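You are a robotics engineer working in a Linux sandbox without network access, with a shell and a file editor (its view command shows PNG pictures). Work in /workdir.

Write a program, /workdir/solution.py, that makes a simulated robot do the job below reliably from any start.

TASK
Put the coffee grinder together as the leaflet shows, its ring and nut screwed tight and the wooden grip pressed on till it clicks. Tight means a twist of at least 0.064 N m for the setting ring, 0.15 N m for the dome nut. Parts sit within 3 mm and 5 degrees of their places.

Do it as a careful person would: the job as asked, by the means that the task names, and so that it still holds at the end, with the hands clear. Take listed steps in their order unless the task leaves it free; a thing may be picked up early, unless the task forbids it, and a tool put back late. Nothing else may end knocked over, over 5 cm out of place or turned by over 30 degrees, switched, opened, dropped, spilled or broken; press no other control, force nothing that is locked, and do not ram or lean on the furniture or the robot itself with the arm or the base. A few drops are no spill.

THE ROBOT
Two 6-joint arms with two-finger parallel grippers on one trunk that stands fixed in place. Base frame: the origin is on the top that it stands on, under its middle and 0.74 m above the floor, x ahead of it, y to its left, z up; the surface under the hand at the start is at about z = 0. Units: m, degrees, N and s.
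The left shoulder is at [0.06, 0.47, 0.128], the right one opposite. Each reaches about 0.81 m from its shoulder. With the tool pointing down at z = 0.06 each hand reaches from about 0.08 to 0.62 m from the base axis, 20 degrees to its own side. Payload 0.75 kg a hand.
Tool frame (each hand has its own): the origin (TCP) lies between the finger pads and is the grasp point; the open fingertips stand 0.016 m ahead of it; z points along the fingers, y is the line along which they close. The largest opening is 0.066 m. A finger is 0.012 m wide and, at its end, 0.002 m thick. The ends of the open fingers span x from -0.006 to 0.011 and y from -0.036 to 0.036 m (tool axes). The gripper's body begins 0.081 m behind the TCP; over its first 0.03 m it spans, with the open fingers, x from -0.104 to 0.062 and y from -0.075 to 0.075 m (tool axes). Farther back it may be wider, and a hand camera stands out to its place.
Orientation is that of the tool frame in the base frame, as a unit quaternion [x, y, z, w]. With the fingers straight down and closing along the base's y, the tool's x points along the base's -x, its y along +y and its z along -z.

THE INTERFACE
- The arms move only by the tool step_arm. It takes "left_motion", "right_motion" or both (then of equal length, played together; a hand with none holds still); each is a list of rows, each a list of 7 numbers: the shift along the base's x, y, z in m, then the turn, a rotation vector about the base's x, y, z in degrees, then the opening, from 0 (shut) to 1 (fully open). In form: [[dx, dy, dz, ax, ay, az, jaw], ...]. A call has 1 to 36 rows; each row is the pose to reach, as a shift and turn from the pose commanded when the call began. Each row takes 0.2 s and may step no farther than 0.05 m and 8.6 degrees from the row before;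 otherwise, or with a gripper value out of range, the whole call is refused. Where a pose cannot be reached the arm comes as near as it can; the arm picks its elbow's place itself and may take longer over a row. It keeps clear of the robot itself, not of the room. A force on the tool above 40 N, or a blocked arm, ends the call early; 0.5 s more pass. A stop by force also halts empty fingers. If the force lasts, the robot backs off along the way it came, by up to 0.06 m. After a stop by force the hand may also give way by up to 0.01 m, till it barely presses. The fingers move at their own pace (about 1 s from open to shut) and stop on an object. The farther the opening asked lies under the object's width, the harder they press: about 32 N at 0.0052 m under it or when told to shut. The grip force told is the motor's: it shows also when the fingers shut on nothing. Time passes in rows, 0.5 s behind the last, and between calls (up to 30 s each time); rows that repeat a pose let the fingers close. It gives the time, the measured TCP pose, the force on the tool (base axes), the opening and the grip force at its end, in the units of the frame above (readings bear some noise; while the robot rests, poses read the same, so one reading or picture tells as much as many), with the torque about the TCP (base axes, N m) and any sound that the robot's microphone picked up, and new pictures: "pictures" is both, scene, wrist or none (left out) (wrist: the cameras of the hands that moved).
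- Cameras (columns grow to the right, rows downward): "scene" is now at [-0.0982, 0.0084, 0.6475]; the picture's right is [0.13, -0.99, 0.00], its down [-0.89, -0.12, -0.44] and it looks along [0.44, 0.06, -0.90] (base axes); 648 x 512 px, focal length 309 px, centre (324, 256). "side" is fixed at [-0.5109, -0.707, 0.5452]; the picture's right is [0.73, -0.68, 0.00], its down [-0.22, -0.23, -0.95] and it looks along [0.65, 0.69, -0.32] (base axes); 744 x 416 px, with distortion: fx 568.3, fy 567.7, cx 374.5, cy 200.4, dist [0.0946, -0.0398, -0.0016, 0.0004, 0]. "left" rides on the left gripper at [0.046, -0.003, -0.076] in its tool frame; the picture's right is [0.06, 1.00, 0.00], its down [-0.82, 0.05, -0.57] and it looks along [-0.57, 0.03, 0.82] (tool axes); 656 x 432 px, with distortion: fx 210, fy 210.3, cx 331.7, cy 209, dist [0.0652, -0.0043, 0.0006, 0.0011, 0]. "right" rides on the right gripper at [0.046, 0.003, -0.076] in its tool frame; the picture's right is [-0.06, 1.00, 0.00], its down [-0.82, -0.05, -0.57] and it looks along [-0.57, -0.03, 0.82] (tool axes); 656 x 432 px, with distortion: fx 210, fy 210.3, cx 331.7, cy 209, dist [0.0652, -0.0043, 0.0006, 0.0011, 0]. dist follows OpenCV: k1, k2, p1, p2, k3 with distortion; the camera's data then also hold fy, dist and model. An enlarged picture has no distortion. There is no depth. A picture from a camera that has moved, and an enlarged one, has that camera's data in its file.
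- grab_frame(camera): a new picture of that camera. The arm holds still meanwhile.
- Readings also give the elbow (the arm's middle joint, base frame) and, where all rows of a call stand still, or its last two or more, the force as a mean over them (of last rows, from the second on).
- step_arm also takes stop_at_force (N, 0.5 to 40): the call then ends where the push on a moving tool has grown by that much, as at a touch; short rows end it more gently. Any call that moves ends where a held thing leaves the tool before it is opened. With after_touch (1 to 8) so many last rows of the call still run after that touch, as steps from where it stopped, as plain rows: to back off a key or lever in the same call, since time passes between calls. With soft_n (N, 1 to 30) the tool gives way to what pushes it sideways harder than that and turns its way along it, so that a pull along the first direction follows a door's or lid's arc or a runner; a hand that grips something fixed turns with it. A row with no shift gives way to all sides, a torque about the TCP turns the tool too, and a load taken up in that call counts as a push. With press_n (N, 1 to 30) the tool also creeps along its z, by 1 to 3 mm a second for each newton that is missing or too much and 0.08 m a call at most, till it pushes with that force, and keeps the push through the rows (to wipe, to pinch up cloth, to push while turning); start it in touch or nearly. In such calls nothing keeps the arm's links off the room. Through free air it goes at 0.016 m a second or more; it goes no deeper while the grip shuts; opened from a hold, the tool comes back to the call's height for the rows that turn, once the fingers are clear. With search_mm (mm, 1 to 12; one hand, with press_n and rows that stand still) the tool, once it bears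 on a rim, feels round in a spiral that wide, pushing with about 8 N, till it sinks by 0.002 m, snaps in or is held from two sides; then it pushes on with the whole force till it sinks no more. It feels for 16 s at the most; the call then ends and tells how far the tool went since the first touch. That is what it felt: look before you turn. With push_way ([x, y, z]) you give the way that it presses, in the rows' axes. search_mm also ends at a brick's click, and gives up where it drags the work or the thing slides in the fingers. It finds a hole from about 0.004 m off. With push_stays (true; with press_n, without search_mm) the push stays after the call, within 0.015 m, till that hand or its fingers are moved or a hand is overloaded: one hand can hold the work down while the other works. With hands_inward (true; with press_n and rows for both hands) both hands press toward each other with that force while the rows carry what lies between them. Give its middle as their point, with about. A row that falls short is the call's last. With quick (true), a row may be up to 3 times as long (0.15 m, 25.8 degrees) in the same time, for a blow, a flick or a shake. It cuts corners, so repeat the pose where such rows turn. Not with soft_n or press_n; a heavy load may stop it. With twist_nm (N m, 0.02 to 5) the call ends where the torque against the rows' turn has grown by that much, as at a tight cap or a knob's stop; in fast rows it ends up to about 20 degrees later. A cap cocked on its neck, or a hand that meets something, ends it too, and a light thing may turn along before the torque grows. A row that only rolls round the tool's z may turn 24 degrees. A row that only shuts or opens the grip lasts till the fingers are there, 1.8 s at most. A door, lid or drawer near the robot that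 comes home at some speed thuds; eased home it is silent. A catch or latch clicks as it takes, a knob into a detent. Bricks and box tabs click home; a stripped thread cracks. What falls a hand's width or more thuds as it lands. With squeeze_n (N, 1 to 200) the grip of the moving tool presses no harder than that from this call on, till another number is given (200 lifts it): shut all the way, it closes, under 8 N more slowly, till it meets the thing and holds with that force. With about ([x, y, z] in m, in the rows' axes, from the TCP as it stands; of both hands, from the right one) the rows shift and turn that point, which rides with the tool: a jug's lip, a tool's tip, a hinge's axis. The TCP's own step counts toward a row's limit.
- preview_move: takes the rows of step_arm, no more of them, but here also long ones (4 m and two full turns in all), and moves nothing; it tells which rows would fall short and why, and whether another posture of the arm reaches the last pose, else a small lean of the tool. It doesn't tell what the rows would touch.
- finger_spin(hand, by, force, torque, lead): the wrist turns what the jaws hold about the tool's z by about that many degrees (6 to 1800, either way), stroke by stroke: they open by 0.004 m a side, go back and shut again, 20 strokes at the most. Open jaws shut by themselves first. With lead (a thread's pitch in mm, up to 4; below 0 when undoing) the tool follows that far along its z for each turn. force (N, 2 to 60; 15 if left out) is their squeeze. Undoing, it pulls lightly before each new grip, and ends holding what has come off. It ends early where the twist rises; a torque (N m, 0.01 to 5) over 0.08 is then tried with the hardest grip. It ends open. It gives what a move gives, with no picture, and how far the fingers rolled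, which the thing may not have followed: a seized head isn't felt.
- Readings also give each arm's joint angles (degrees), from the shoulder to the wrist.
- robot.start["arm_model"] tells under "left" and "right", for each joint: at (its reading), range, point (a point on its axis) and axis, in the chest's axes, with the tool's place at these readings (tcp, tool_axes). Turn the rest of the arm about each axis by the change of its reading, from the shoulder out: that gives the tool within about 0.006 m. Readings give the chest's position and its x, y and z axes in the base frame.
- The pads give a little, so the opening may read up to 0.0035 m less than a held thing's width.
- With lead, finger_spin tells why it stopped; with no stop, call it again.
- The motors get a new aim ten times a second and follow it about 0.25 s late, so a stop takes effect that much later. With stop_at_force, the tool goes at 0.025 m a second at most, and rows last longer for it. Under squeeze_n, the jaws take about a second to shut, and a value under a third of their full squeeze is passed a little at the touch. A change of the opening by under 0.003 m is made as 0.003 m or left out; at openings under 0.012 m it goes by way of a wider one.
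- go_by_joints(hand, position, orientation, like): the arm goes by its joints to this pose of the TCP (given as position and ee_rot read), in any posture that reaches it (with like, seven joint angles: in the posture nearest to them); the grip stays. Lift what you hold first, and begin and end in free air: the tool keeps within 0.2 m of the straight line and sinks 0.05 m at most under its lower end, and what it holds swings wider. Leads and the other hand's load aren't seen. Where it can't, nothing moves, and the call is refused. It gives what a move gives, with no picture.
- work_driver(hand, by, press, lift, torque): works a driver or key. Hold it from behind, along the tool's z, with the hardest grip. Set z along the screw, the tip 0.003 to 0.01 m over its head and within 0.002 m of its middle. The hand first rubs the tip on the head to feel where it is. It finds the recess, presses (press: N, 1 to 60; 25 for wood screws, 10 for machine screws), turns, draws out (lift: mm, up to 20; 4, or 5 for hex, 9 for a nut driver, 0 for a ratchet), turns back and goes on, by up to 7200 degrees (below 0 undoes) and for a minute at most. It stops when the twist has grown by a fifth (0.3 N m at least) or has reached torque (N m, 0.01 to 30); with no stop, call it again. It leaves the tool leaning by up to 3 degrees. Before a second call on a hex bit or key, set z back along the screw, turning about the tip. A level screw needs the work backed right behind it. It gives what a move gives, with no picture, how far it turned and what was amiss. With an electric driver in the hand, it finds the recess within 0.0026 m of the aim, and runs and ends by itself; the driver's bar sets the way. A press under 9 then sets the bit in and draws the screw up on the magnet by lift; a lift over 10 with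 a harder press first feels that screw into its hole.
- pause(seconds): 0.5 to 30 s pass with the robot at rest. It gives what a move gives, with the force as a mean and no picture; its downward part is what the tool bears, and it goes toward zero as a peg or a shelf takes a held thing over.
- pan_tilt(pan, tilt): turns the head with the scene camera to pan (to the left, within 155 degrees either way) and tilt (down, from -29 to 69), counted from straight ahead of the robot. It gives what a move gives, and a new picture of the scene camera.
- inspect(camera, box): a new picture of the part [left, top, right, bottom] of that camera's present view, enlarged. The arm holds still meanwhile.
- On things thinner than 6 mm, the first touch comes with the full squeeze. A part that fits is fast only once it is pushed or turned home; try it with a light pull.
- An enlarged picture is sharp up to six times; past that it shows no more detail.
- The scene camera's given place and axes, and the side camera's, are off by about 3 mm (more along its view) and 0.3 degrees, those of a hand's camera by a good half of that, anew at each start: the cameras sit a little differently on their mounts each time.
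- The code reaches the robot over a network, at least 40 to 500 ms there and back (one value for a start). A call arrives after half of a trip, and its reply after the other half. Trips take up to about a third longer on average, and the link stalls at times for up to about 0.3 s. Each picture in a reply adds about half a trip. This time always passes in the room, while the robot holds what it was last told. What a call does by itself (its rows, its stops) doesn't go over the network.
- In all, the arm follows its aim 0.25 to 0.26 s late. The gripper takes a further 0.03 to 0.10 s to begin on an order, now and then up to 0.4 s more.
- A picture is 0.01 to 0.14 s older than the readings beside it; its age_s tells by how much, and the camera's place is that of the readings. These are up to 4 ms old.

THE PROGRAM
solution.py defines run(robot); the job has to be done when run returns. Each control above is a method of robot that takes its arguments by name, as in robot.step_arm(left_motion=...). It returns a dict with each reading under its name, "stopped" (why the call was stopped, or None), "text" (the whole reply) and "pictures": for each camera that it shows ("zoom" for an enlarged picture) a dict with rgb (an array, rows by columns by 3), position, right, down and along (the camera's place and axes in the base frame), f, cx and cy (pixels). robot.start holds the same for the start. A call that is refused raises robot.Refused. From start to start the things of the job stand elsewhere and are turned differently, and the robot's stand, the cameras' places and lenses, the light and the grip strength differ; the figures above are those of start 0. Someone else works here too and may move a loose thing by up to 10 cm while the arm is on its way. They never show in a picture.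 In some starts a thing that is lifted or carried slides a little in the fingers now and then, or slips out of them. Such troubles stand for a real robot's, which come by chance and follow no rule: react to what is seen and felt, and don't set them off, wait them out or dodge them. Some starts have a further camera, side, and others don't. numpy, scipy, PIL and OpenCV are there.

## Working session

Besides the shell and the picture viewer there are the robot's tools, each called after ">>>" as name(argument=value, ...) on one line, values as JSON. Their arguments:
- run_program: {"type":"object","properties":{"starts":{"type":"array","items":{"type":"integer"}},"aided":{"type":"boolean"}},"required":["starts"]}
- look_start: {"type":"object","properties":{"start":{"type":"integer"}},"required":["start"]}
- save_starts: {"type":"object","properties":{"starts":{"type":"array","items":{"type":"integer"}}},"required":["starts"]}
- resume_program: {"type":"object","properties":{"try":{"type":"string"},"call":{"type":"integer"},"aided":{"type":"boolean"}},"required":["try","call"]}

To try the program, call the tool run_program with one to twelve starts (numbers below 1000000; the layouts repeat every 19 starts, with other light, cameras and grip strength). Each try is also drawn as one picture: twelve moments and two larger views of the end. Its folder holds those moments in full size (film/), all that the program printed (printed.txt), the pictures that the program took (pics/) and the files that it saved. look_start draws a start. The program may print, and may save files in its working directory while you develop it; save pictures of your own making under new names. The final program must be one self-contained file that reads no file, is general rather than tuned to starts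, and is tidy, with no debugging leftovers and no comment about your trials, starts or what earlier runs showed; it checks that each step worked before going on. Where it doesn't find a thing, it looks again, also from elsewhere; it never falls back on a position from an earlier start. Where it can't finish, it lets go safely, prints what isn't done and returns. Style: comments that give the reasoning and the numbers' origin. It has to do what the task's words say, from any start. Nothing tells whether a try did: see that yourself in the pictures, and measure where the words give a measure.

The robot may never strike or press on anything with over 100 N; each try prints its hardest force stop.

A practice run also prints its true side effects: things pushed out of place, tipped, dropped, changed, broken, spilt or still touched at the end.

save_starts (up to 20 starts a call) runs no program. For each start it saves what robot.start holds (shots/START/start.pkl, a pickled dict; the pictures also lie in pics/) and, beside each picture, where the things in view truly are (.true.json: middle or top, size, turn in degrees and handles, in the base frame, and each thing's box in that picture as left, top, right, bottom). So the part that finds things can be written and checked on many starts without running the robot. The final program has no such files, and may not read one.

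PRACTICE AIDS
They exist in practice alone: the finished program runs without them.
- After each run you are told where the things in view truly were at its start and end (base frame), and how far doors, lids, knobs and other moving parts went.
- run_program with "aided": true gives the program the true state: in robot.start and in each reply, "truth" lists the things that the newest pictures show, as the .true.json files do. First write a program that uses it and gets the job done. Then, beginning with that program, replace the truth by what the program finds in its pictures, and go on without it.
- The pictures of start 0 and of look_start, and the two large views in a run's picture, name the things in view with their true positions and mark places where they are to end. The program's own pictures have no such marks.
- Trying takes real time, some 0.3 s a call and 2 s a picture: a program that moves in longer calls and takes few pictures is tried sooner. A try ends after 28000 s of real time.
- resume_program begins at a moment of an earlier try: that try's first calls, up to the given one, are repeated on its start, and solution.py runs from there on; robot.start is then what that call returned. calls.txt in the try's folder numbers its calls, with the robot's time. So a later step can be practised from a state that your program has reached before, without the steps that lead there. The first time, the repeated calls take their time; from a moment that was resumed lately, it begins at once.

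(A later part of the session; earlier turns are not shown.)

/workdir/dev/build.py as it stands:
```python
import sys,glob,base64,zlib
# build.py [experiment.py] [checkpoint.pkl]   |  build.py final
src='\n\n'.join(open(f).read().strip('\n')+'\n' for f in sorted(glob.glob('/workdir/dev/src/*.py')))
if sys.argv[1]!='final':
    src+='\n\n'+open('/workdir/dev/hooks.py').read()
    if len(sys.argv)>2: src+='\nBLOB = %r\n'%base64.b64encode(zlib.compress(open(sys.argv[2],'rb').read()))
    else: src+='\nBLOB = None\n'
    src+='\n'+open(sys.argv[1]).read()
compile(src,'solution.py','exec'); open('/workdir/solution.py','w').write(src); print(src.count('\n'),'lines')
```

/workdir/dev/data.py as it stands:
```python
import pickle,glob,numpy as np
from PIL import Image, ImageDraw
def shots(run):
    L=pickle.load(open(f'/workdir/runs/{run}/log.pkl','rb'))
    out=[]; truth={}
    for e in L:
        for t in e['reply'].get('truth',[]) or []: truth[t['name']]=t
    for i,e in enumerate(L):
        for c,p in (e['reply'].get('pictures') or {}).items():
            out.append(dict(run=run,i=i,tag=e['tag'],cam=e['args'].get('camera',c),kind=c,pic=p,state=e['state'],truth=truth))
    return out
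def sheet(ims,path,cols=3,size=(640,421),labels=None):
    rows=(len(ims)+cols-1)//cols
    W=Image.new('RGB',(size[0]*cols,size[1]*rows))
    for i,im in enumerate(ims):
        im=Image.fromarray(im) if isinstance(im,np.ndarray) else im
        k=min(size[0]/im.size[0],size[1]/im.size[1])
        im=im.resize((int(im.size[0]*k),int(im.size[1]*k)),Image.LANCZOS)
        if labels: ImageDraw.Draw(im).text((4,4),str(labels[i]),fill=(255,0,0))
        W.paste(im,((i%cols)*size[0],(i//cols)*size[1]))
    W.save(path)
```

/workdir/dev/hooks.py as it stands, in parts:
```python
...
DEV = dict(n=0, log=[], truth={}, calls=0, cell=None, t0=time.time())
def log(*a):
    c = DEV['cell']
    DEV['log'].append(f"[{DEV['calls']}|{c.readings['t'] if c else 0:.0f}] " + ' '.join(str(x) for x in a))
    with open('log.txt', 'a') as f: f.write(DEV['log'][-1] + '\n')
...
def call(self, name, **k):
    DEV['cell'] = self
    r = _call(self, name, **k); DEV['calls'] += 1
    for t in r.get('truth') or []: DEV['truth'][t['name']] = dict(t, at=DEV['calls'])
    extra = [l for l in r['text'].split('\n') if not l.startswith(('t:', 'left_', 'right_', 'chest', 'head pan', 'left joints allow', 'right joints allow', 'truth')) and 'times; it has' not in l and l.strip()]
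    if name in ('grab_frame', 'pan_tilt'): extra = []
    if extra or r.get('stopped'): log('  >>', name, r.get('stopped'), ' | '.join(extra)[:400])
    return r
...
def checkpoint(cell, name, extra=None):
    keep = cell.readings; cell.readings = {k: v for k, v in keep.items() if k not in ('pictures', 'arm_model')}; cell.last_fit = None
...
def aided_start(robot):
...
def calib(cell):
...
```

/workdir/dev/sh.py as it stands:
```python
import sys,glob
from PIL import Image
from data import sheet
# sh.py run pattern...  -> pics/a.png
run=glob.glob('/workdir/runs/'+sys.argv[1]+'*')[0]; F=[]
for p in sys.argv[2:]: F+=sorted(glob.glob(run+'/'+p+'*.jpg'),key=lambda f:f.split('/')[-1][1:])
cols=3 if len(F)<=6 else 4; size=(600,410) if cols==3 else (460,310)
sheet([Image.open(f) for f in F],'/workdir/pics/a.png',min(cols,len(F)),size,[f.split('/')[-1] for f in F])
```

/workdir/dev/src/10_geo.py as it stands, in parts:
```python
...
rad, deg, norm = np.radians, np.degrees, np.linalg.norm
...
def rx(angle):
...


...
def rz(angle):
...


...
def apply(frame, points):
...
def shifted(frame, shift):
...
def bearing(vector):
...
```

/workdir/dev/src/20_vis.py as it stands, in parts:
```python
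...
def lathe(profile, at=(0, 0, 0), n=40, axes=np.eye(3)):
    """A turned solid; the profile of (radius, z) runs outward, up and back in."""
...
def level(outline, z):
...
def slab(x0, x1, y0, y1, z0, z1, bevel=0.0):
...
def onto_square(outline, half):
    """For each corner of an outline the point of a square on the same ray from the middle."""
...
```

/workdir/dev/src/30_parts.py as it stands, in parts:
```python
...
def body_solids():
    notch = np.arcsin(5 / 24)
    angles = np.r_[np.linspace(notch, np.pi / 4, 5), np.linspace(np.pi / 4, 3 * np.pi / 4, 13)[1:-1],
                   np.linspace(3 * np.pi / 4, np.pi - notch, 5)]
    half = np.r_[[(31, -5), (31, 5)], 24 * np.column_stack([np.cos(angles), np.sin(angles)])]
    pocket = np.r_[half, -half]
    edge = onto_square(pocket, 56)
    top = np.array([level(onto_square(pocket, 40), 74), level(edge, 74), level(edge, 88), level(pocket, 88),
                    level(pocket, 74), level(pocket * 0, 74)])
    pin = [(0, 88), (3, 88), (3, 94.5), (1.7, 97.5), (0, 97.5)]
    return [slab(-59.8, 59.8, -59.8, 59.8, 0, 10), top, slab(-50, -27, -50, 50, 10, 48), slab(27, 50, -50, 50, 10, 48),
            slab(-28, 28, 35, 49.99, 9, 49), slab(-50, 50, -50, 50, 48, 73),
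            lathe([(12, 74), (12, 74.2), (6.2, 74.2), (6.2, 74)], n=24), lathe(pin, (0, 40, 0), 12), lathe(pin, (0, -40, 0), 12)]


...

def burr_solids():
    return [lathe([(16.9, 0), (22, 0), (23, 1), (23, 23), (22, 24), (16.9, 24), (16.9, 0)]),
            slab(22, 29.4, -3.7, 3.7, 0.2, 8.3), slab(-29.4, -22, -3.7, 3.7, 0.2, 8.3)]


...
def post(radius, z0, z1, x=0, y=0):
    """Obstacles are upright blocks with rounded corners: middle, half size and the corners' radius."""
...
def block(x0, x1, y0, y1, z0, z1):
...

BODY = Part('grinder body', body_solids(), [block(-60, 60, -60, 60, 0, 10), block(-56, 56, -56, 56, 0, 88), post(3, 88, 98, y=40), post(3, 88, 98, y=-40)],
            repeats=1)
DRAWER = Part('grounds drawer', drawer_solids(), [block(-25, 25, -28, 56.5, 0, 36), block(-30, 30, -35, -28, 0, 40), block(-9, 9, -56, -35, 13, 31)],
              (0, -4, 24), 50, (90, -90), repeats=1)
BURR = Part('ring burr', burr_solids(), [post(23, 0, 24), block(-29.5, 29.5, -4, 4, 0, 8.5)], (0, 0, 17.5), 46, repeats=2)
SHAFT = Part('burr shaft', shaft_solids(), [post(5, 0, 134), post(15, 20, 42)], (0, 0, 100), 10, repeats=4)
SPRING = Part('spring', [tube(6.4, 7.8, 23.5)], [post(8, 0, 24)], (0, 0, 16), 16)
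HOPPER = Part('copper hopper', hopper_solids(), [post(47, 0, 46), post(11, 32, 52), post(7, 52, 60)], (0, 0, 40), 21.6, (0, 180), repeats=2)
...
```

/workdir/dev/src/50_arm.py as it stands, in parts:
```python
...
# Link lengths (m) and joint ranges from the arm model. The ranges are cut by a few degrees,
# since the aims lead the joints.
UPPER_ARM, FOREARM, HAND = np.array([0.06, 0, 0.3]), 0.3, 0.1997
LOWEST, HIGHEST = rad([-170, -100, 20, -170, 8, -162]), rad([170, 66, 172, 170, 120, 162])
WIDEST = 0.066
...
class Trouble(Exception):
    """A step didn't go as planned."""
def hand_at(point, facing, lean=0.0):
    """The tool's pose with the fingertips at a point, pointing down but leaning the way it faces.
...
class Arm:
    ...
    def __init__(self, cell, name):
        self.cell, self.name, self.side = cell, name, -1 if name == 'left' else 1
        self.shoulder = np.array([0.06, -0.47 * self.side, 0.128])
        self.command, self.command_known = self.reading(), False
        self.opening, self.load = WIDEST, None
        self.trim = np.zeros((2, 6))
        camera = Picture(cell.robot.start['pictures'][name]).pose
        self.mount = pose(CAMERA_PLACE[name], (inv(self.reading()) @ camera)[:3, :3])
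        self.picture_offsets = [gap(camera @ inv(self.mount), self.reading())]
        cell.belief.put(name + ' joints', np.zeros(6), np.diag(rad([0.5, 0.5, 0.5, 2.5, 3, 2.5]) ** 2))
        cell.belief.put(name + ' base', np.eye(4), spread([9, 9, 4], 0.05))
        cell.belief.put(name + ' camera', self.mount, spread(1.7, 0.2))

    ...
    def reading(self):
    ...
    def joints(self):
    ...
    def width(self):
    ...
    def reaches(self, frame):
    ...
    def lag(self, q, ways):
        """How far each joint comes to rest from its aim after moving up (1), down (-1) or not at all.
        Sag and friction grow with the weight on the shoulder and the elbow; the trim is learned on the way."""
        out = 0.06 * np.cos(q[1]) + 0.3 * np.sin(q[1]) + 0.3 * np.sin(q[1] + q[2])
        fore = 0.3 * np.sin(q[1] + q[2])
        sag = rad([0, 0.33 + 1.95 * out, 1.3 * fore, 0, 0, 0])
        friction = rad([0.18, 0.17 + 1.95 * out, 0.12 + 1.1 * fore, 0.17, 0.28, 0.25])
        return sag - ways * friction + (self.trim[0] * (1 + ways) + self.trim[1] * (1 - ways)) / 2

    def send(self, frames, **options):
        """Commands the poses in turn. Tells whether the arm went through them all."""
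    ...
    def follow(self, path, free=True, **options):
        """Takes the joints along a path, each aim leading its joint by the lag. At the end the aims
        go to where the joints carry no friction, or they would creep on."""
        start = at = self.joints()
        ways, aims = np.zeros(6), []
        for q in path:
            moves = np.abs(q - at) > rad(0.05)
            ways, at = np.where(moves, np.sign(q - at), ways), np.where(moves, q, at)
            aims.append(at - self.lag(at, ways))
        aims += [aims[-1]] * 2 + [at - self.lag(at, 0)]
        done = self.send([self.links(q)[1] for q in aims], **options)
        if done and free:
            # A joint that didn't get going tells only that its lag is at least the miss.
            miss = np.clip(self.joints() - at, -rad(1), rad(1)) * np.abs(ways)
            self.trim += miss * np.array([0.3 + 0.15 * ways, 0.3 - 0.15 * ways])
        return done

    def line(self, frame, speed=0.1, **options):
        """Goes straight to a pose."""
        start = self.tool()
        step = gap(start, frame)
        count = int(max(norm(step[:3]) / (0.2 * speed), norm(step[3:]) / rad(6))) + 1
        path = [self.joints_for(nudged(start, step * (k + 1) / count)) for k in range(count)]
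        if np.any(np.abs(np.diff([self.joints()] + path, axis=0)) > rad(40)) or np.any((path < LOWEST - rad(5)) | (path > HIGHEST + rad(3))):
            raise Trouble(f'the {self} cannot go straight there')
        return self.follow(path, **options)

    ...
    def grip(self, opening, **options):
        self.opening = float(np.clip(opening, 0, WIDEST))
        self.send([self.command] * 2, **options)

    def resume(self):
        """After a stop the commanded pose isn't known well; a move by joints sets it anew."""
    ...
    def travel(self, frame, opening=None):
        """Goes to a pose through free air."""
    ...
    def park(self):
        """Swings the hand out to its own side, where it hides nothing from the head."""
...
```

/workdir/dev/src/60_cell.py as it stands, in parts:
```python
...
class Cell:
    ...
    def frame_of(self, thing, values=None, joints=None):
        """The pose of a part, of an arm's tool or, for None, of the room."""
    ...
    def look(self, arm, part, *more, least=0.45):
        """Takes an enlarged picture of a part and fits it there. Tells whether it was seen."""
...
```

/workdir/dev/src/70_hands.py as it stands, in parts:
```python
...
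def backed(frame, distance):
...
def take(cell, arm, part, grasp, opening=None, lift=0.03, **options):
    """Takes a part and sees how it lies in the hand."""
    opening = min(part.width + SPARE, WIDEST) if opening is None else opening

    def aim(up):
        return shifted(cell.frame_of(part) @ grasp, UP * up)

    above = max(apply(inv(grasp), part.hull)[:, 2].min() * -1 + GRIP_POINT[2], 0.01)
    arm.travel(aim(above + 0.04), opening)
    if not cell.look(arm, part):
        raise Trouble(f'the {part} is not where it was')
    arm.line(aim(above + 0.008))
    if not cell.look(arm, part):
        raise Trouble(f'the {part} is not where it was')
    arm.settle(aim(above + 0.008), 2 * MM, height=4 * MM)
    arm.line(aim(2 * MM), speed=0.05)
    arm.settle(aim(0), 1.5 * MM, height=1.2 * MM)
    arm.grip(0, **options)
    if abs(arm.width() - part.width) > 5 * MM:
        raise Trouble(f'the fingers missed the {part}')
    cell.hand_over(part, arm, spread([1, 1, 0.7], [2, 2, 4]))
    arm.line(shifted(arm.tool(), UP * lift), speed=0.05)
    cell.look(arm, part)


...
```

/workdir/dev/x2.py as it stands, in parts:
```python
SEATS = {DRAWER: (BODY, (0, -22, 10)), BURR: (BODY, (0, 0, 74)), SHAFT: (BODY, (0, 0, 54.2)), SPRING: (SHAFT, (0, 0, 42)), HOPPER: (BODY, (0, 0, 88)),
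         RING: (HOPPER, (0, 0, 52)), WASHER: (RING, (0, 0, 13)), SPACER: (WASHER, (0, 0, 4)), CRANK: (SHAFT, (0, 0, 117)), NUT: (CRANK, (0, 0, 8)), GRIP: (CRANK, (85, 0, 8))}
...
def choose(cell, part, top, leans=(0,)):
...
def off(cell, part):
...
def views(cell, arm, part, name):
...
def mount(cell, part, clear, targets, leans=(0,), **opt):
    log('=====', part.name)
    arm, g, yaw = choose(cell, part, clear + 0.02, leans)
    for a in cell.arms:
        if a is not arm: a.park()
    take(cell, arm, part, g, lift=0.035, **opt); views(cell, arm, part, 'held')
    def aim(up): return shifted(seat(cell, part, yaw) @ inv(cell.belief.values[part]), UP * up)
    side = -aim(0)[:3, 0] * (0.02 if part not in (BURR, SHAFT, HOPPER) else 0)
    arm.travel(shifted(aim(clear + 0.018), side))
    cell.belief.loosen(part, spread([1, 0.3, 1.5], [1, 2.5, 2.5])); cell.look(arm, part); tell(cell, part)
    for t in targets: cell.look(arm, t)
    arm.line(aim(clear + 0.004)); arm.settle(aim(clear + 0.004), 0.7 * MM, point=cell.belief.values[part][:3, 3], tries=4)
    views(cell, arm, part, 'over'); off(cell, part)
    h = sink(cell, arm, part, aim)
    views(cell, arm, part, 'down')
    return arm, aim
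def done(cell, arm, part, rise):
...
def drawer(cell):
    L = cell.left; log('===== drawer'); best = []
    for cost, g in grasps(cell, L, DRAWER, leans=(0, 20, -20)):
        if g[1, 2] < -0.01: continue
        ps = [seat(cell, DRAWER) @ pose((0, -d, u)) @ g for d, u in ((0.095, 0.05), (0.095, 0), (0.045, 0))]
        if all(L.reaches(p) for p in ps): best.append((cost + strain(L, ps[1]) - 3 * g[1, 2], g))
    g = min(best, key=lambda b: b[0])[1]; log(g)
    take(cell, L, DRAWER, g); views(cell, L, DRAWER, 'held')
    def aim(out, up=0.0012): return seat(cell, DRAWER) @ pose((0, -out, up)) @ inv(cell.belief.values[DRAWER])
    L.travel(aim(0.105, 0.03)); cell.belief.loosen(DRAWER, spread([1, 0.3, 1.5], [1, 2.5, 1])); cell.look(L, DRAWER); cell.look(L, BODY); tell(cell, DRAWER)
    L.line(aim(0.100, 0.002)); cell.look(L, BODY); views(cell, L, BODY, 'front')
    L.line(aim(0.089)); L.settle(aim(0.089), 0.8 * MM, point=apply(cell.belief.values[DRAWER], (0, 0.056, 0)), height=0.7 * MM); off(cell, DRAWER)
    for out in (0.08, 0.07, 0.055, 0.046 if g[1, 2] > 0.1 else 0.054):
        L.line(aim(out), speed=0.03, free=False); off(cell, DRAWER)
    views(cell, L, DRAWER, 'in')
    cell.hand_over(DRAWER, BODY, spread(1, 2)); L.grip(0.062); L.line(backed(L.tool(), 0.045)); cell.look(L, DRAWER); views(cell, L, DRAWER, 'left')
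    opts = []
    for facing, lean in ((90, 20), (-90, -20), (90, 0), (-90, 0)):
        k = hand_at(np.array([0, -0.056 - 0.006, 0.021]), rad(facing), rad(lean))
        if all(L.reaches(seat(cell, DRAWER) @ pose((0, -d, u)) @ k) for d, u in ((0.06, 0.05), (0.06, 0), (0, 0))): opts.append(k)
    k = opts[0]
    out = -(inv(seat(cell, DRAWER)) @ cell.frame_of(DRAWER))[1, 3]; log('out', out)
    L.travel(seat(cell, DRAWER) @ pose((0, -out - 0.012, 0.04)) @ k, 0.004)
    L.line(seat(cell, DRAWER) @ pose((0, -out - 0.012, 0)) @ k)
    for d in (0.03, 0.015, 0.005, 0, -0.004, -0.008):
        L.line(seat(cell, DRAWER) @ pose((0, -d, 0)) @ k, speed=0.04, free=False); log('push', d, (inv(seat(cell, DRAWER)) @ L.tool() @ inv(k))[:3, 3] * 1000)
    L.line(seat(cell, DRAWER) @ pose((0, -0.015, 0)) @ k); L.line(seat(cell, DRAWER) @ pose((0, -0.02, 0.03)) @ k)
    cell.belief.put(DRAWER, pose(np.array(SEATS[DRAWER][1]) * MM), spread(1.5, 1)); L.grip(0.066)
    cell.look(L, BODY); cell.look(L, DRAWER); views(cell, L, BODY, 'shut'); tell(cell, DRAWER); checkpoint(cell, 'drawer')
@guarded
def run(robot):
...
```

View /workdir/pics/a.png

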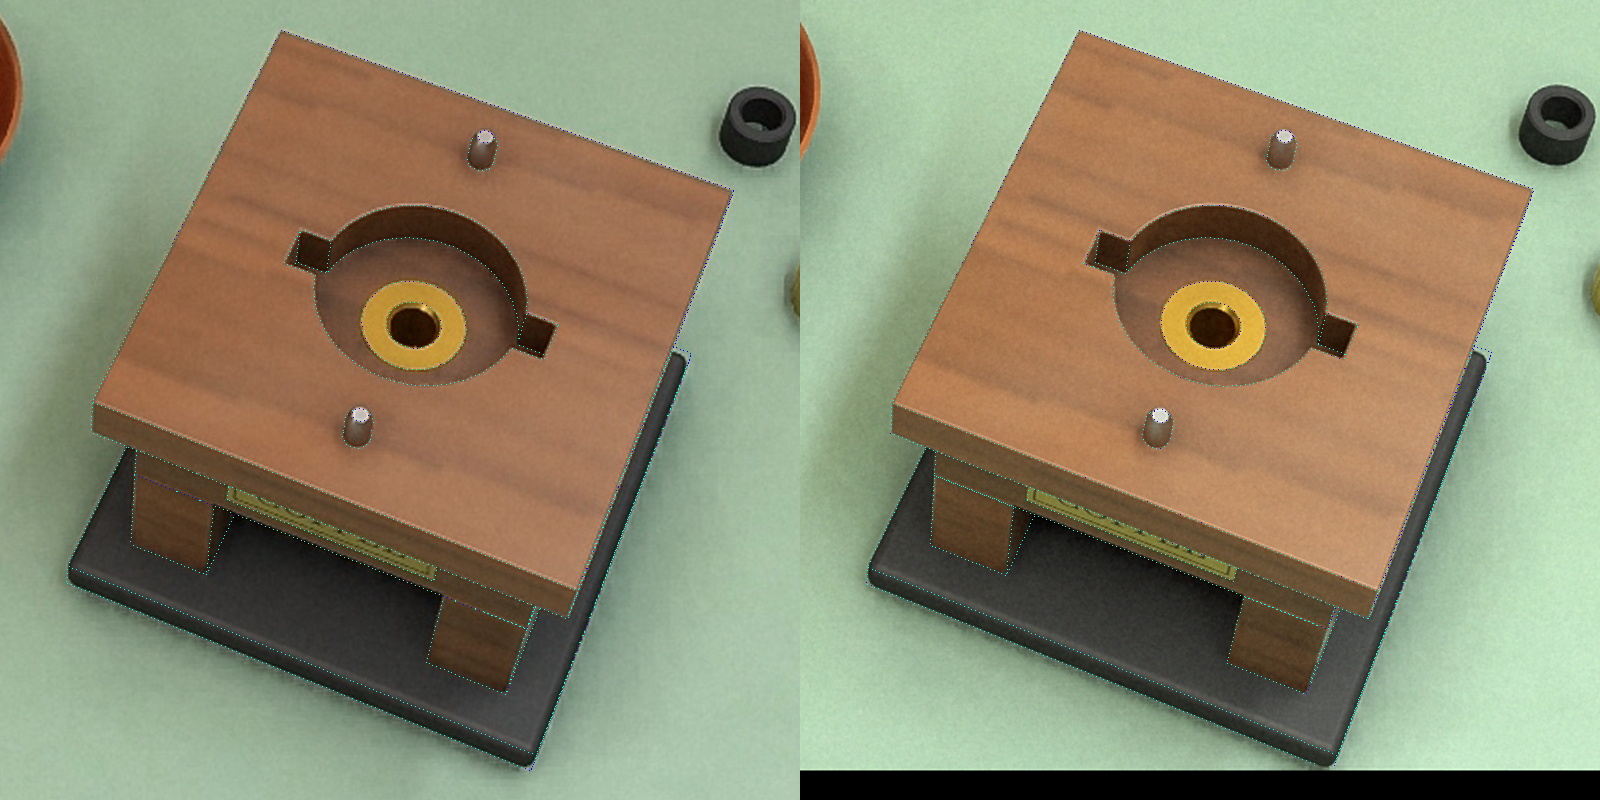

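```bash
cd /workdir/dev; python3 - <<'EOF'
s=open('src/30_parts.py').read()
a=s.index("    top = np.array([level(onto_square(pocket, 40), 74)"); b=s.index("def burr_solids")
s=s[:a]+'''    top = np.array([level(onto_square(pocket, 40), 75), level(edge, 75), level(edge, 88.8), level(pocket, 88.8),
                    level(pocket, 75), level(pocket * 0, 75)])
    rounded = np.array([(rz(k * np.pi / 2) @ ((57, 57, 0) + rz(angle) @ (3, 0, 0)))[:2] for k in range(4) for angle in rad([0, 30, 60, 90])])
    plate = np.array([level(rounded * half / 60, z) for half, z in
                      ((0, 0), (57, 0), (58.5, 0.4), (59.6, 1.5), (60, 3), (60, 9), (59.6, 10.5), (58.5, 11.6), (57, 12), (0, 12))])
    pin = [(0, 88.8), (3, 88.8), (3, 95), (1.7, 98), (0, 98)]
    return [plate, top, slab(-48, -28.1, -48, 48, 12, 47.8), slab(28.1, 48, -48, 48, 12, 47.8), slab(-29, 29, 40, 47.9, 11, 49),
            slab(-48, 48, -48, 48, 47.8, 74.5), slab(-25, 25, -48.3, -47, 53.5, 69), lathe([(12, 75), (12, 75.2), (6.2, 75.2), (6.2, 75)], n=24),
            lathe(pin, (0, 40.1, 0), 12), lathe(pin, (0, -40.1, 0), 12)]


def drawer_solids():
    def wall(side, end):
        return np.array([(-26.85 + side, -29.6 + end), (26.85 - side, -29.6 + end), (26.85 - side, 56.6 - end), (-26.85 + side, 56.6 - end)])
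    outer, inner = wall(0, 0), wall(3.3, 4.2)
    box = np.array([level(outer * 0, 0.4), level(outer, 0.4), level(outer, 33.8), level(inner, 33.8), level(inner, 3.2), level(inner * 0, 3.2)])
    knob = lathe([(0, 36.2), (3.8, 36.2), (3.8, 44.2), (8.6, 47.2), (8.6, 54.5), (5.6, 56.5), (0, 56.5)], (0, 0, 21.8), 20, rx(np.pi / 2))
    return [box, slab(-29.5, 29.5, -36.2, -29.6, 0, 40.4), knob]


'''+s[b:]
s=s.replace("[block(-60, 60, -60, 60, 0, 10), block(-56, 56, -56, 56, 0, 88), post(3, 88, 98, y=40), post(3, 88, 98, y=-40)]","[block(-60, 60, -60, 60, 0, 12), block(-56, 56, -56, 56, 0, 89), post(3, 89, 98, y=40), post(3, 89, 98, y=-40)]")
s=s.replace("[block(-25, 25, -28, 56.5, 0, 36), block(-30, 30, -35, -28, 0, 40), block(-9, 9, -56, -35, 13, 31)]","[block(-27, 27, -30, 57, 0, 34), block(-30, 30, -36, -30, 0, 41), block(-9, 9, -57, -36, 13, 31)]").replace("(0, -4, 24), 50","(0, -6, 23), 53.7")
open('src/30_parts.py','w').write(s)
s=open('src/50_arm.py').read()
s=s.replace("rad([170, 66, 172, 170, 120, 162])","rad([76.3, 66, 172, 170, 120, 162])").replace("rad([-170, -100, 20,","rad([-100, -45, 20,")
s=s.replace("# since the aims lead the joints.","# since the aims lead the joints. The robot refuses to swing a shoulder inward beyond 77 degrees.")
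s=s.replace("        self.trim = np.zeros((2, 6))\n","        self.trim, self.trim_doubt = np.zeros((6, 2)), np.tile(np.diag(rad([0.15, 0.1]) ** 2), (6, 1, 1))\n")
s=s.replace("return sag - ways * friction + (self.trim[0] * (1 + ways) + self.trim[1] * (1 - ways)) / 2","return sag + self.trim[:, 0] - ways * (friction + self.trim[:, 1])")
a=s.index("        if done and free:"); b=s.index("    def line(")
s=s[:a]+'''        self.trim_doubt += np.diag(rad([0.02, 0.015]) ** 2) * (1 + 30 * np.abs(at - start)[1:3].sum())
        if done and free:
            # A Kalman step for each joint that was to move; every move also ends 0.12 degrees off at random.
            slope = np.column_stack([np.abs(ways), -ways])
            shared = np.einsum('jab,jb->ja', self.trim_doubt, slope)
            gain = shared / (np.sum(shared * slope, axis=1, keepdims=True) + rad(0.12) ** 2)
            self.trim += gain * np.clip(self.joints() - at, -rad(0.8), rad(0.8))[:, None]
            self.trim_doubt -= gain[:, :, None] * shared[:, None]
        return done

'''+s[b:]
s=s.replace("        self.send([self.command] * 2, **options)\n","        self.send([self.command] * 2, **options)\n        self.trim_doubt[1:3, 0, 0] += rad(0.15) ** 2  # the load may change\n")
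s=s.replace("(path < LOWEST - rad(5)) | (path > HIGHEST + rad(3))","(path < LOWEST - rad(5)) | (path > HIGHEST + rad([0.7, 3, 3, 3, 3, 3]))")
open('src/50_arm.py','w').write(s)
s=open('src/70_hands.py').read()
s=s.replace('''    arm.line(aim(above + 0.008))
    if not cell.look(arm, part):
        raise Trouble(f'the {part} is not where it was')
''','''    arm.line(aim(above + 0.008))
''')
open('src/70_hands.py','w').write(s)
s=open('x2.py').read()
s=s.replace("(0, -22, 10)","(0, -18.4, 12)").replace("(0, 0, 74)","(0, 0, 75)").replace("54.2","55.2").replace("(0, 0, 88)","(0, 0, 88.8)")
s=s.replace("up=0.0012","up=0.0003").replace("aim(0.089)","aim(0.091)")
a=s.index("@guarded")
s=s[:a]+'''def spin(cell, arm, part, aim, torque, lead):
    for k in range(3):
        r = cell.call('finger_spin', hand=arm.name, by=720 * DEV['way'], torque=torque, lead=lead); log(r['text'][-600:].replace('\\n', ' | ')); arm.command, arm.command_known = arm.reading(), False
        arm.opening = arm.width(); off(cell, part); views(cell, arm, part, 'spun')
        break
@guarded
def run(robot):
    cell = aided_start(robot); L = cell.left; DEV['way'] = 1
    cell.look(None, BODY)
    B = cell.frame_of(BODY); far = norm(B[:2, 3] - cell.right.shoulder[:2]) > 0.55
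    for arm in cell.arms[:1 if far else 2]:
        hd = bearing(B[:3, 3] - arm.shoulder)
        for facing, lean in ((0, 25), (90, 0), (-90, 0)):
            f = backed(hand_at(apply(B, (0, 0, 0.11)), hd + rad(facing), rad(lean)), 0.04)
            if arm.reaches(f): arm.travel(f); cell.look(arm, BODY)
        arm.park()
    calib(cell); checkpoint(cell, 'cal')
    if far: drawer(cell)
    arm, aim = mount(cell, BURR, 0.014, [BODY], (0, 15, 30, -15, -30)); done(cell, arm, BURR, 0.04)
    arm, aim = mount(cell, SHAFT, 0.044, [BODY, BURR], (0, 15, 30, 45)); done(cell, arm, SHAFT, 0.05)
    arm, aim = mount(cell, SPRING, 0.092, [BODY, SHAFT], (0, 10)); done(cell, arm, SPRING, 0.1)
    arm, aim = mount(cell, HOPPER, 0.072, [BODY, SHAFT]); done(cell, arm, HOPPER, 0.08)
'''
s=s.replace("arm, g, yaw = choose(cell, part, clear + 0.02, leans)","arm, g, yaw = choose(cell, part, clear + 0.02 + 0.03 * (part is HOPPER), leans)").replace("arm.travel(shifted(aim(clear + 0.018), side))","arm.travel(shifted(aim(clear + 0.018 + 0.03 * (part is HOPPER)), side))")
open('x2.py','w').write(s)
EOF
python3 build.py x2.py
```

```text
1331 lines
```

>>> run_program(starts=[16,35,4], aided=true)

```text
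start 16: the program ran to its end; ended at 75 s after 32 calls; force stops 0; side effects: none; picture: runs/016_start16/film.png
truly, at the start (base frame, m): grinder body middle [0.201, -0.012, 0.049], turned 126.0 degrees; grounds drawer middle [0.361, 0.254, 0.02], turned -6.0 degrees; ring burr middle [0.144, 0.231, 0.012], turned 45.0 degrees; burr shaft middle [0.511, -0.099, 0.075], turned -62.0 degrees; spring middle [0.353, -0.353, 0.012], turned 171.0 degrees; copper hopper middle [0.403, 0.083, 0.03], turned 58.0 degrees; star washer middle [0.433, -0.079, 0.02], turned -62.0 degrees; spacer middle [0.424, -0.326, 0.007], turned 47.0 degrees; crank middle [0.332, -0.229, 0.017], turned 88.0 degrees; setting ring middle [0.239, 0.181, 0.007], turned 14.0 degrees; dome nut middle [0.477, -0.278, 0.01], turned 26.0 degrees; wooden grip middle [0.192, -0.266, 0.018], turned -45.0 degrees; parts board middle [0.429, -0.115, 0.015], turned -62.0 degrees; grinder leaflet middle [0.596, 0.244, 0.133], turned -88.0 degrees; leaf pane middle [0.335, -0.507, 0.046], turned -90.0 degrees; blue pane middle [0.25, -0.507, 0.046], turned -90.0 degrees
truly, at the end (base frame, m): grinder body middle [0.201, -0.012, 0.049], turned 126.0 degrees; grounds drawer middle [0.361, 0.254, 0.02], turned -6.0 degrees; ring burr middle [0.144, 0.231, 0.012], turned 45.0 degrees; burr shaft middle [0.511, -0.099, 0.075], turned -62.0 degrees; spring middle [0.353, -0.353, 0.012], turned 171.0 degrees; copper hopper middle [0.403, 0.083, 0.03], turned 58.0 degrees; star washer middle [0.433, -0.079, 0.02], turned -62.0 degrees; spacer middle [0.424, -0.326, 0.007], turned 47.0 degrees; crank middle [0.332, -0.229, 0.017], turned 88.0 degrees; setting ring middle [0.239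, 0.181, 0.007], turned 14.0 degrees; dome nut middle [0.477, -0.278, 0.01], turned 26.0 degrees; wooden grip middle [0.192, -0.266, 0.018], turned -45.0 degrees; tulip pane middle [0.25, -0.593, 0.046], turned -90.0 degrees; amber pane middle [0.335, -0.593, 0.046], turned -90.0 degrees; blue pane middle [0.25, -0.507, 0.046], turned -90.0 degrees; leaf pane middle [0.335, -0.507, 0.046], turned -90.0 degrees
truly, parts that move: hall door turns from 0 (shut) to 100 (open) degrees: 69 at the start, 69 to 69 on the way, 69 at the end; hall door handle turns from 0 (shut) to 40 (open) degrees: -0 at the start, -0 to -0 on the way, -0 at the end
[32|75] Traceback (most recent call last):
  File "solution.py", line 1220, in run
    try: main(robot)
         ~~~~^^^^^^^
  File "solution.py", line 1328, in run
    arm, aim = mount(cell, BURR, 0.014, [BODY], (0, 15, 30, -15, -30)); done(cell, arm, BURR, 0.04)
               ~~~~~^^^^^^^^^^^^^^^^^^^^^^^^^^^^^^^^^^^^^^^^^^^^^^^^^^
  File "solution.py", line 1266, in mount
    take(cell, arm, part, g, lift=0.035, **opt); views(cell, arm, part, 'held')
    ~~~~^^^^^^^^^^^^^^^^^^^^^^^^^^^^^^^^^^^^^^^
  File "solution.py", line 1111, in take
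    raise Trouble(f'the {part} is not where it was')
<run_path>.Trouble: the ring burr is not where it was

calls 32 real 85

start 35: the program ran to its end; ended at 327 s after 205 calls; force stops 0; side effects: none; picture: runs/016_start35/film.png
truly, at the start (base frame, m): grinder body middle [0.201, -0.012, 0.049], turned 126.0 degrees; grounds drawer middle [0.361, 0.254, 0.02], turned -6.0 degrees; ring burr middle [0.144, 0.231, 0.012], turned 45.0 degrees; burr shaft middle [0.511, -0.099, 0.075], turned -62.0 degrees; spring middle [0.353, -0.353, 0.012], turned 171.0 degrees; copper hopper middle [0.403, 0.083, 0.03], turned 58.0 degrees; star washer middle [0.433, -0.079, 0.02], turned -62.0 degrees; spacer middle [0.424, -0.326, 0.007], turned 47.0 degrees; crank middle [0.332, -0.229, 0.017], turned 88.0 degrees; setting ring middle [0.239, 0.181, 0.007], turned 14.0 degrees; dome nut middle [0.477, -0.278, 0.01], turned 26.0 degrees; wooden grip middle [0.192, -0.266, 0.018], turned -45.0 degrees; parts board middle [0.429, -0.115, 0.015], turned -62.0 degrees; grinder leaflet middle [0.596, 0.244, 0.133], turned -88.0 degrees; leaf pane middle [0.335, -0.507, 0.046], turned -90.0 degrees; blue pane middle [0.25, -0.507, 0.046], turned -90.0 degrees
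truly, at the end (base frame, m): grinder body middle [0.201, -0.012, 0.049], turned 126.0 degrees; grounds drawer middle [0.361, 0.254, 0.02], turned -6.0 degrees; ring burr middle [0.144, 0.232, 0.012], turned 45.0 degrees; burr shaft middle [0.201, -0.012, 0.121], turned 41.0 degrees; spring middle [0.201, -0.012, 0.11], turned -143.0 degrees; copper hopper middle [0.201, -0.011, 0.119], turned -55.0 degrees; star washer middle [0.43, -0.081, 0.02], turned -62.0 degrees; spacer middle [0.424, -0.326, 0.007], turned 47.0 degrees; crank middle [0.33, -0.23, 0.017], turned 91.0 degrees; setting ring middle [0.239, 0.181, 0.007], turned 14.0 degrees; dome nut middle [0.477, -0.278, 0.01], turned 26.0 degrees; wooden grip middle [0.192, -0.266, 0.018], turned -45.0 degrees; tulip pane middle [0.25, -0.593, 0.046], turned -90.0 degrees; amber pane middle [0.335, -0.593, 0.046], turned -90.0 degrees; blue pane middle [0.25, -0.507, 0.046], turned -90.0 degrees; leaf pane middle [0.335, -0.507, 0.046], turned -90.0 degrees
truly, parts that move: hall door turns from 0 (shut) to 100 (open) degrees: 69 at the start, 69 to 69 on the way, 69 at the end; hall door handle turns from 0 (shut) to 40 (open) degrees: -0 at the start, -0 to -0 on the way, -0 at the end
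calls 205 real 536

start 4: the program ran to its end; ended at 316 s after 232 calls; force stops 0; side effects: none; picture: runs/016_start4/film.png
truly, at the start (base frame, m): grinder body middle [0.366, 0.14, 0.049], turned -82.0 degrees; grounds drawer middle [0.238, 0.354, 0.02], turned 108.0 degrees; ring burr middle [0.234, 0.466, 0.012], turned 167.0 degrees; burr shaft middle [0.366, -0.239, 0.075], turned -115.0 degrees; spring middle [0.414, 0.034, 0.012], turned 124.0 degrees; copper hopper middle [0.415, 0.359, 0.03], turned -146.0 degrees; star washer middle [0.335, -0.164, 0.02], turned -115.0 degrees; spacer middle [0.221, 0.071, 0.007], turned 37.0 degrees; crank middle [0.214, 0.006, 0.013], turned -169.0 degrees; setting ring middle [0.191, 0.172, 0.007], turned 123.0 degrees; dome nut middle [0.474, 0.056, 0.01], turned -1.0 degrees; wooden grip middle [0.476, -0.05, 0.018], turned 4.0 degrees; parts board middle [0.304, -0.182, 0.015], turned -115.0 degrees; leaf pane middle [0.335, -0.407, 0.046], turned -90.0 degrees; amber pane middle [0.42, -0.407, 0.046], turned -90.0 degrees; blue pane middle [0.25, -0.407, 0.046], turned -90.0 degrees
truly, at the end (base frame, m): grinder body middle [0.446, 0.152, 0.049], turned -84.0 degrees; grounds drawer middle [0.33, 0.142, 0.02], turned -84.0 degrees; ring burr middle [0.319, 0.14, 0.037], turned 91.0 degrees; burr shaft middle [0.321, 0.142, 0.036], turned -100.0 degrees; spring middle [0.439, 0.136, 0.02], turned -59.0 degrees; copper hopper middle [0.369, -0.033, 0.031], turned -156.0 degrees; star washer middle [0.334, -0.166, 0.02], turned -116.0 degrees; spacer middle [0.221, 0.071, 0.007], turned 37.0 degrees; crank middle [0.214, 0.006, 0.013], turned -169.0 degrees; setting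 ring middle [0.191, 0.172, 0.007], turned 123.0 degrees; dome nut middle [0.474, 0.056, 0.01], turned -1.0 degrees; wooden grip middle [0.476, -0.05, 0.018], turned 4.0 degrees; tulip pane middle [0.25, -0.493, 0.046], turned -90.0 degrees; amber pane middle [0.335, -0.493, 0.046], turned -90.0 degrees; grinder leaflet middle [0.609, 0.333, 0.133], turned -91.0 degrees; blue pane middle [0.42, -0.493, 0.046], turned -90.0 degrees
truly, parts that move: hall door handle turns from 0 (shut) to 40 (open) degrees: -0 at the start, -0 to -0 on the way, -0 at the end
calls 232 real 497
```

```bash
cd /workdir/dev; cat > lg.sh <<'EOF'
#!/bin/bash
# lg.sh run_start from [to]  : log without the moves
sed -n "/$2/,/${3:-NEVERMATCH}/p" /workdir/runs/$1/log.txt | grep -v ' move [lr] ' | sed 's/ f0[0-9_a-z]*\.jpg//; s/  */ /g' | cut -c1-${W:-170}
EOF
chmod +x lg.sh; tail -12 ../runs/016_start16/log.txt | head -3 | cut -c1-200; W=330 ./lg.sh 016_start35 '===== ring' | grep -v ' off \['; python3 sh.py 016_start35 's*_w'
```

```text
    try: main(robot)
         ~~~~^^^^^^^
  File "solution.py", line 1328, in run
[30|67] ===== ring burr
[32|72] fit left ring burr 0.81 chi 1 sd 1.6 d [ 0.6 -0. -0.6] [0. 0.1 0.1]
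[40|84] >> step_arm stopped in row 6 (left hand): the held thing left the tool; the commanded pose is now the measured one stopped in row 6 (left hand): the held thing left the tool; the commanded pose is now the measured one
[41|84] fit left ring burr 0.17 chi 1 sd 1.0 d [0.4 0.5 0.2] [ 0.9 -0. -0. ]
[43|84] ring burr: believed [143.8 231.6 33.1] yaw 45.0 lean 0.2 | true(43) [144. 232. 0.] yaw 45.0 tilt 0 top 0.024
[46|90] fit left ring burr 0.17 chi 2 sd 1.3 d [-0.3 -0.6 0.1] [0.4 0.3 4.1]
[46|90] ring burr: believed [200.3 -9.8 99.8] yaw 125.9 lean 1.0 | true(46) [144. 232. 0.] yaw 45.0 tilt 0 top 0.024
[47|90] fit left grinder body 0.93 chi 6 sd 0.4 d [0.3 0.6 0.6] [-0.1 -0.1 -0.1]
[51|94] ring burr: believed [200.7 -12.2 93.8] yaw 125.6 lean 0.1 | true(51) [144. 232. 0.] yaw 45.0 tilt 0 top 0.024
[59|103] ring burr: believed [200.5 -13.7 66.4] yaw 125.8 lean 0.3 | true(59) [144. 232. 0.] yaw 45.0 tilt 0 top 0.024
[62|107] fit left ring burr 0.44 chi 1 sd 0.7 d [ 0.2 -0.3 -0.3] [-0.1 0.2 -0.8]
[64|107] ring burr: believed [201. -12.3 71.8] yaw 125.8 lean 0.0 | true(64) [144. 232. 0.] yaw 45.0 tilt 0 top 0.024
[64|107] checkpoint burr
[64|107] ===== burr shaft
[69|122] fit right burr shaft 0.54 chi 2 sd 1.7 d [-0.3 1. 1.1] [-0.2 0.1 0. ]
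[77|134] fit right burr shaft 0.57 chi 2 sd 1.1 d [-0.1 1.2 0.9] [-0.7 -0.7 0.5]
[79|134] burr shaft: believed [511.4 -98.2 43.2] yaw -62.7 lean 0.5 | true(79) [511. -99. 43.] yaw -61.0 tilt 0 top 0.177
[81|139] fit right burr shaft 0.59 chi 1 sd 0.8 d [ 0.1 -0.5 1.4] [-0.9 0.6 -0.4]
[81|139] burr shaft: believed [200.8 -15. 115.8] yaw 36.4 lean 0.4 | true(81) [201. -15. 114.] yaw 40.0 tilt 1 top 0.249
[82|139] fit right grinder body 0.96 chi 1 sd 0.5 d [ 0.2 -0.2 -0.4] [0. 0. 0.]
[83|139] fit right ring burr 0.27 chi 6 sd 0.7 d [-1. -1. -0.8] [-0.3 -0.4 0.6]
[90|147] burr shaft: believed [199.8 -13. 103. ] yaw 35.7 lean 0.2 | true(90) [200. -13. 102.] yaw 39.0 tilt 1 top 0.236
[102|163] burr shaft: believed [200.4 -8.6 55. ] yaw 35.6 lean 1.4 | true(102) [200. -11. 54.] yaw 39.0 tilt 1 top 0.188
[105|166] fit right burr shaft 0.55 chi 3 sd 0.6 d [ 0.9 0. -0.2] [-0.4 0.9 -0.2]
[107|166] burr shaft: believed [200.1 -11. 55.2] yaw 36.3 lean 0.8 | true(107) [201. -12. 54.] yaw 39.0 tilt 0 top 0.188
[107|166] checkpoint shaft
[107|166] ===== spring
[109|172] fit right spring 0.52 chi 0 sd 1.0 d [ 0.1 -0.2 -0. ] [-0. 0. 0.]
[116|182] fit right spring 0.47 chi 1 sd 1.0 d [-1. -0.1 -0. ] [ 0.6 -0.9 -0.7]
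[118|182] spring: believed [ 350.6 -355.8 34.4] yaw 171.2 lean 1.5 | true(118) [ 351. -356. 35.] yaw 172.0 tilt 1 top 0.059
[120|186] fit right spring 0.61 chi 1 sd 0.8 d [-0.3 0.1 -0.6] [0.1 0.6 0.1]
[120|186] spring: believed [208.4 6.2 206.8] yaw -144.2 lean 0.9 | true(120) [208. 6. 207.] yaw -144.0 tilt 1 top 0.232
[121|186] fit right grinder body 0.93 chi 0 sd 0.4 d [-0.1 -0.2 -0.1] [ 0. -0. 0.]
[122|186] fit right burr shaft 0.41 chi 2 sd 0.4 d [-0.2 -0.2 0.4] [ 0.1 -0.3 -0.2]
[128|193] spring: believed [200.6 -11. 192.1] yaw -144.3 lean 0.2 | true(128) [200. -11. 190.] yaw -144.0 tilt 0 top 0.214
[144|215] spring: believed [201.1 -11. 97.3] yaw -144.0 lean 1.1 | true(144) [201. -11. 98.] yaw -144.0 tilt 1 top 0.122
[147|219] fit right spring 0.72 chi 1 sd 0.6 d [ 0.5 -0. -0. ] [-0.1 -0.1 -0.1]
[149|219] spring: believed [200.5 -11.1 97.3] yaw -144.0 lean 0.8 | true(149) [200. -12. 98.] yaw -144.0 tilt 0 top 0.122
[149|219] checkpoint spring
[149|219] ===== copper hopper
[154|234] fit left copper hopper 0.71 chi 3 sd 0.8 d [ 0.4 0.3 -0.8] [-0. 0. 0.1]
[162|245] fit left copper hopper 0.64 chi 1 sd 1.0 d [-1. 0.1 -0.4] [-0.2 0.3 -0. ]
[164|245] copper hopper: believed [399.3 85.6 29.9] yaw 58.1 lean 0.7 | true(164) [400. 86. 29.] yaw 58.0 tilt 1 top 0.09
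[167|253] fit left copper hopper 0.54 chi 6 sd 0.8 d [ 0. -1.8 2.8] [ 0. -1.5 2.2]
[167|253] copper hopper: believed [200.3 -12. 207.3] yaw -56.7 lean 0.2 | true(167) [200. -11. 204.] yaw -57.0 tilt 0 top 0.264
[168|253] fit left grinder body 0.94 chi 8 sd 0.6 d [-0.2 0.1 -0.1] [-0.4 -0.1 0. ]
[169|253] fit left burr shaft 0.28 chi 0 sd 0.4 d [0. 0.1 0.1] [-0. 0.2 -0.3]
[173|256] copper hopper: believed [200.2 -11.3 164.1] yaw -54.1 lean 0.2 | true(173) [200. -11. 160.] yaw -55.0 tilt 0 top 0.221
[188|280] hung 0.0038183738590152477
[191|298] >> step_arm None the left tool went since the first touch: [0.0009, -0.0005, -0.0005]
[193|301] hung 0.00433935914414342
[196|319] >> step_arm None the left tool went since the first touch: [-0.001, 0.0039, -0.0023]
[200|322] copper hopper: believed [201.4 -12.2 90.9] yaw -53.2 lean 0.5 | true(200) [201. -11. 89.] yaw -55.0 tilt 0 top 0.149
[203|327] fit left copper hopper 0.79 chi 2 sd 0.6 d [-0.4 0.1 -0.2] [ 0. -0.2 1.1]
[205|327] copper hopper: believed [201.1 -11.8 90.3] yaw -54.3 lean 0.5 | true(205) [201. -11. 89.] yaw -55.0 tilt 0 top 0.149
[205|327] checkpoint hopper
```

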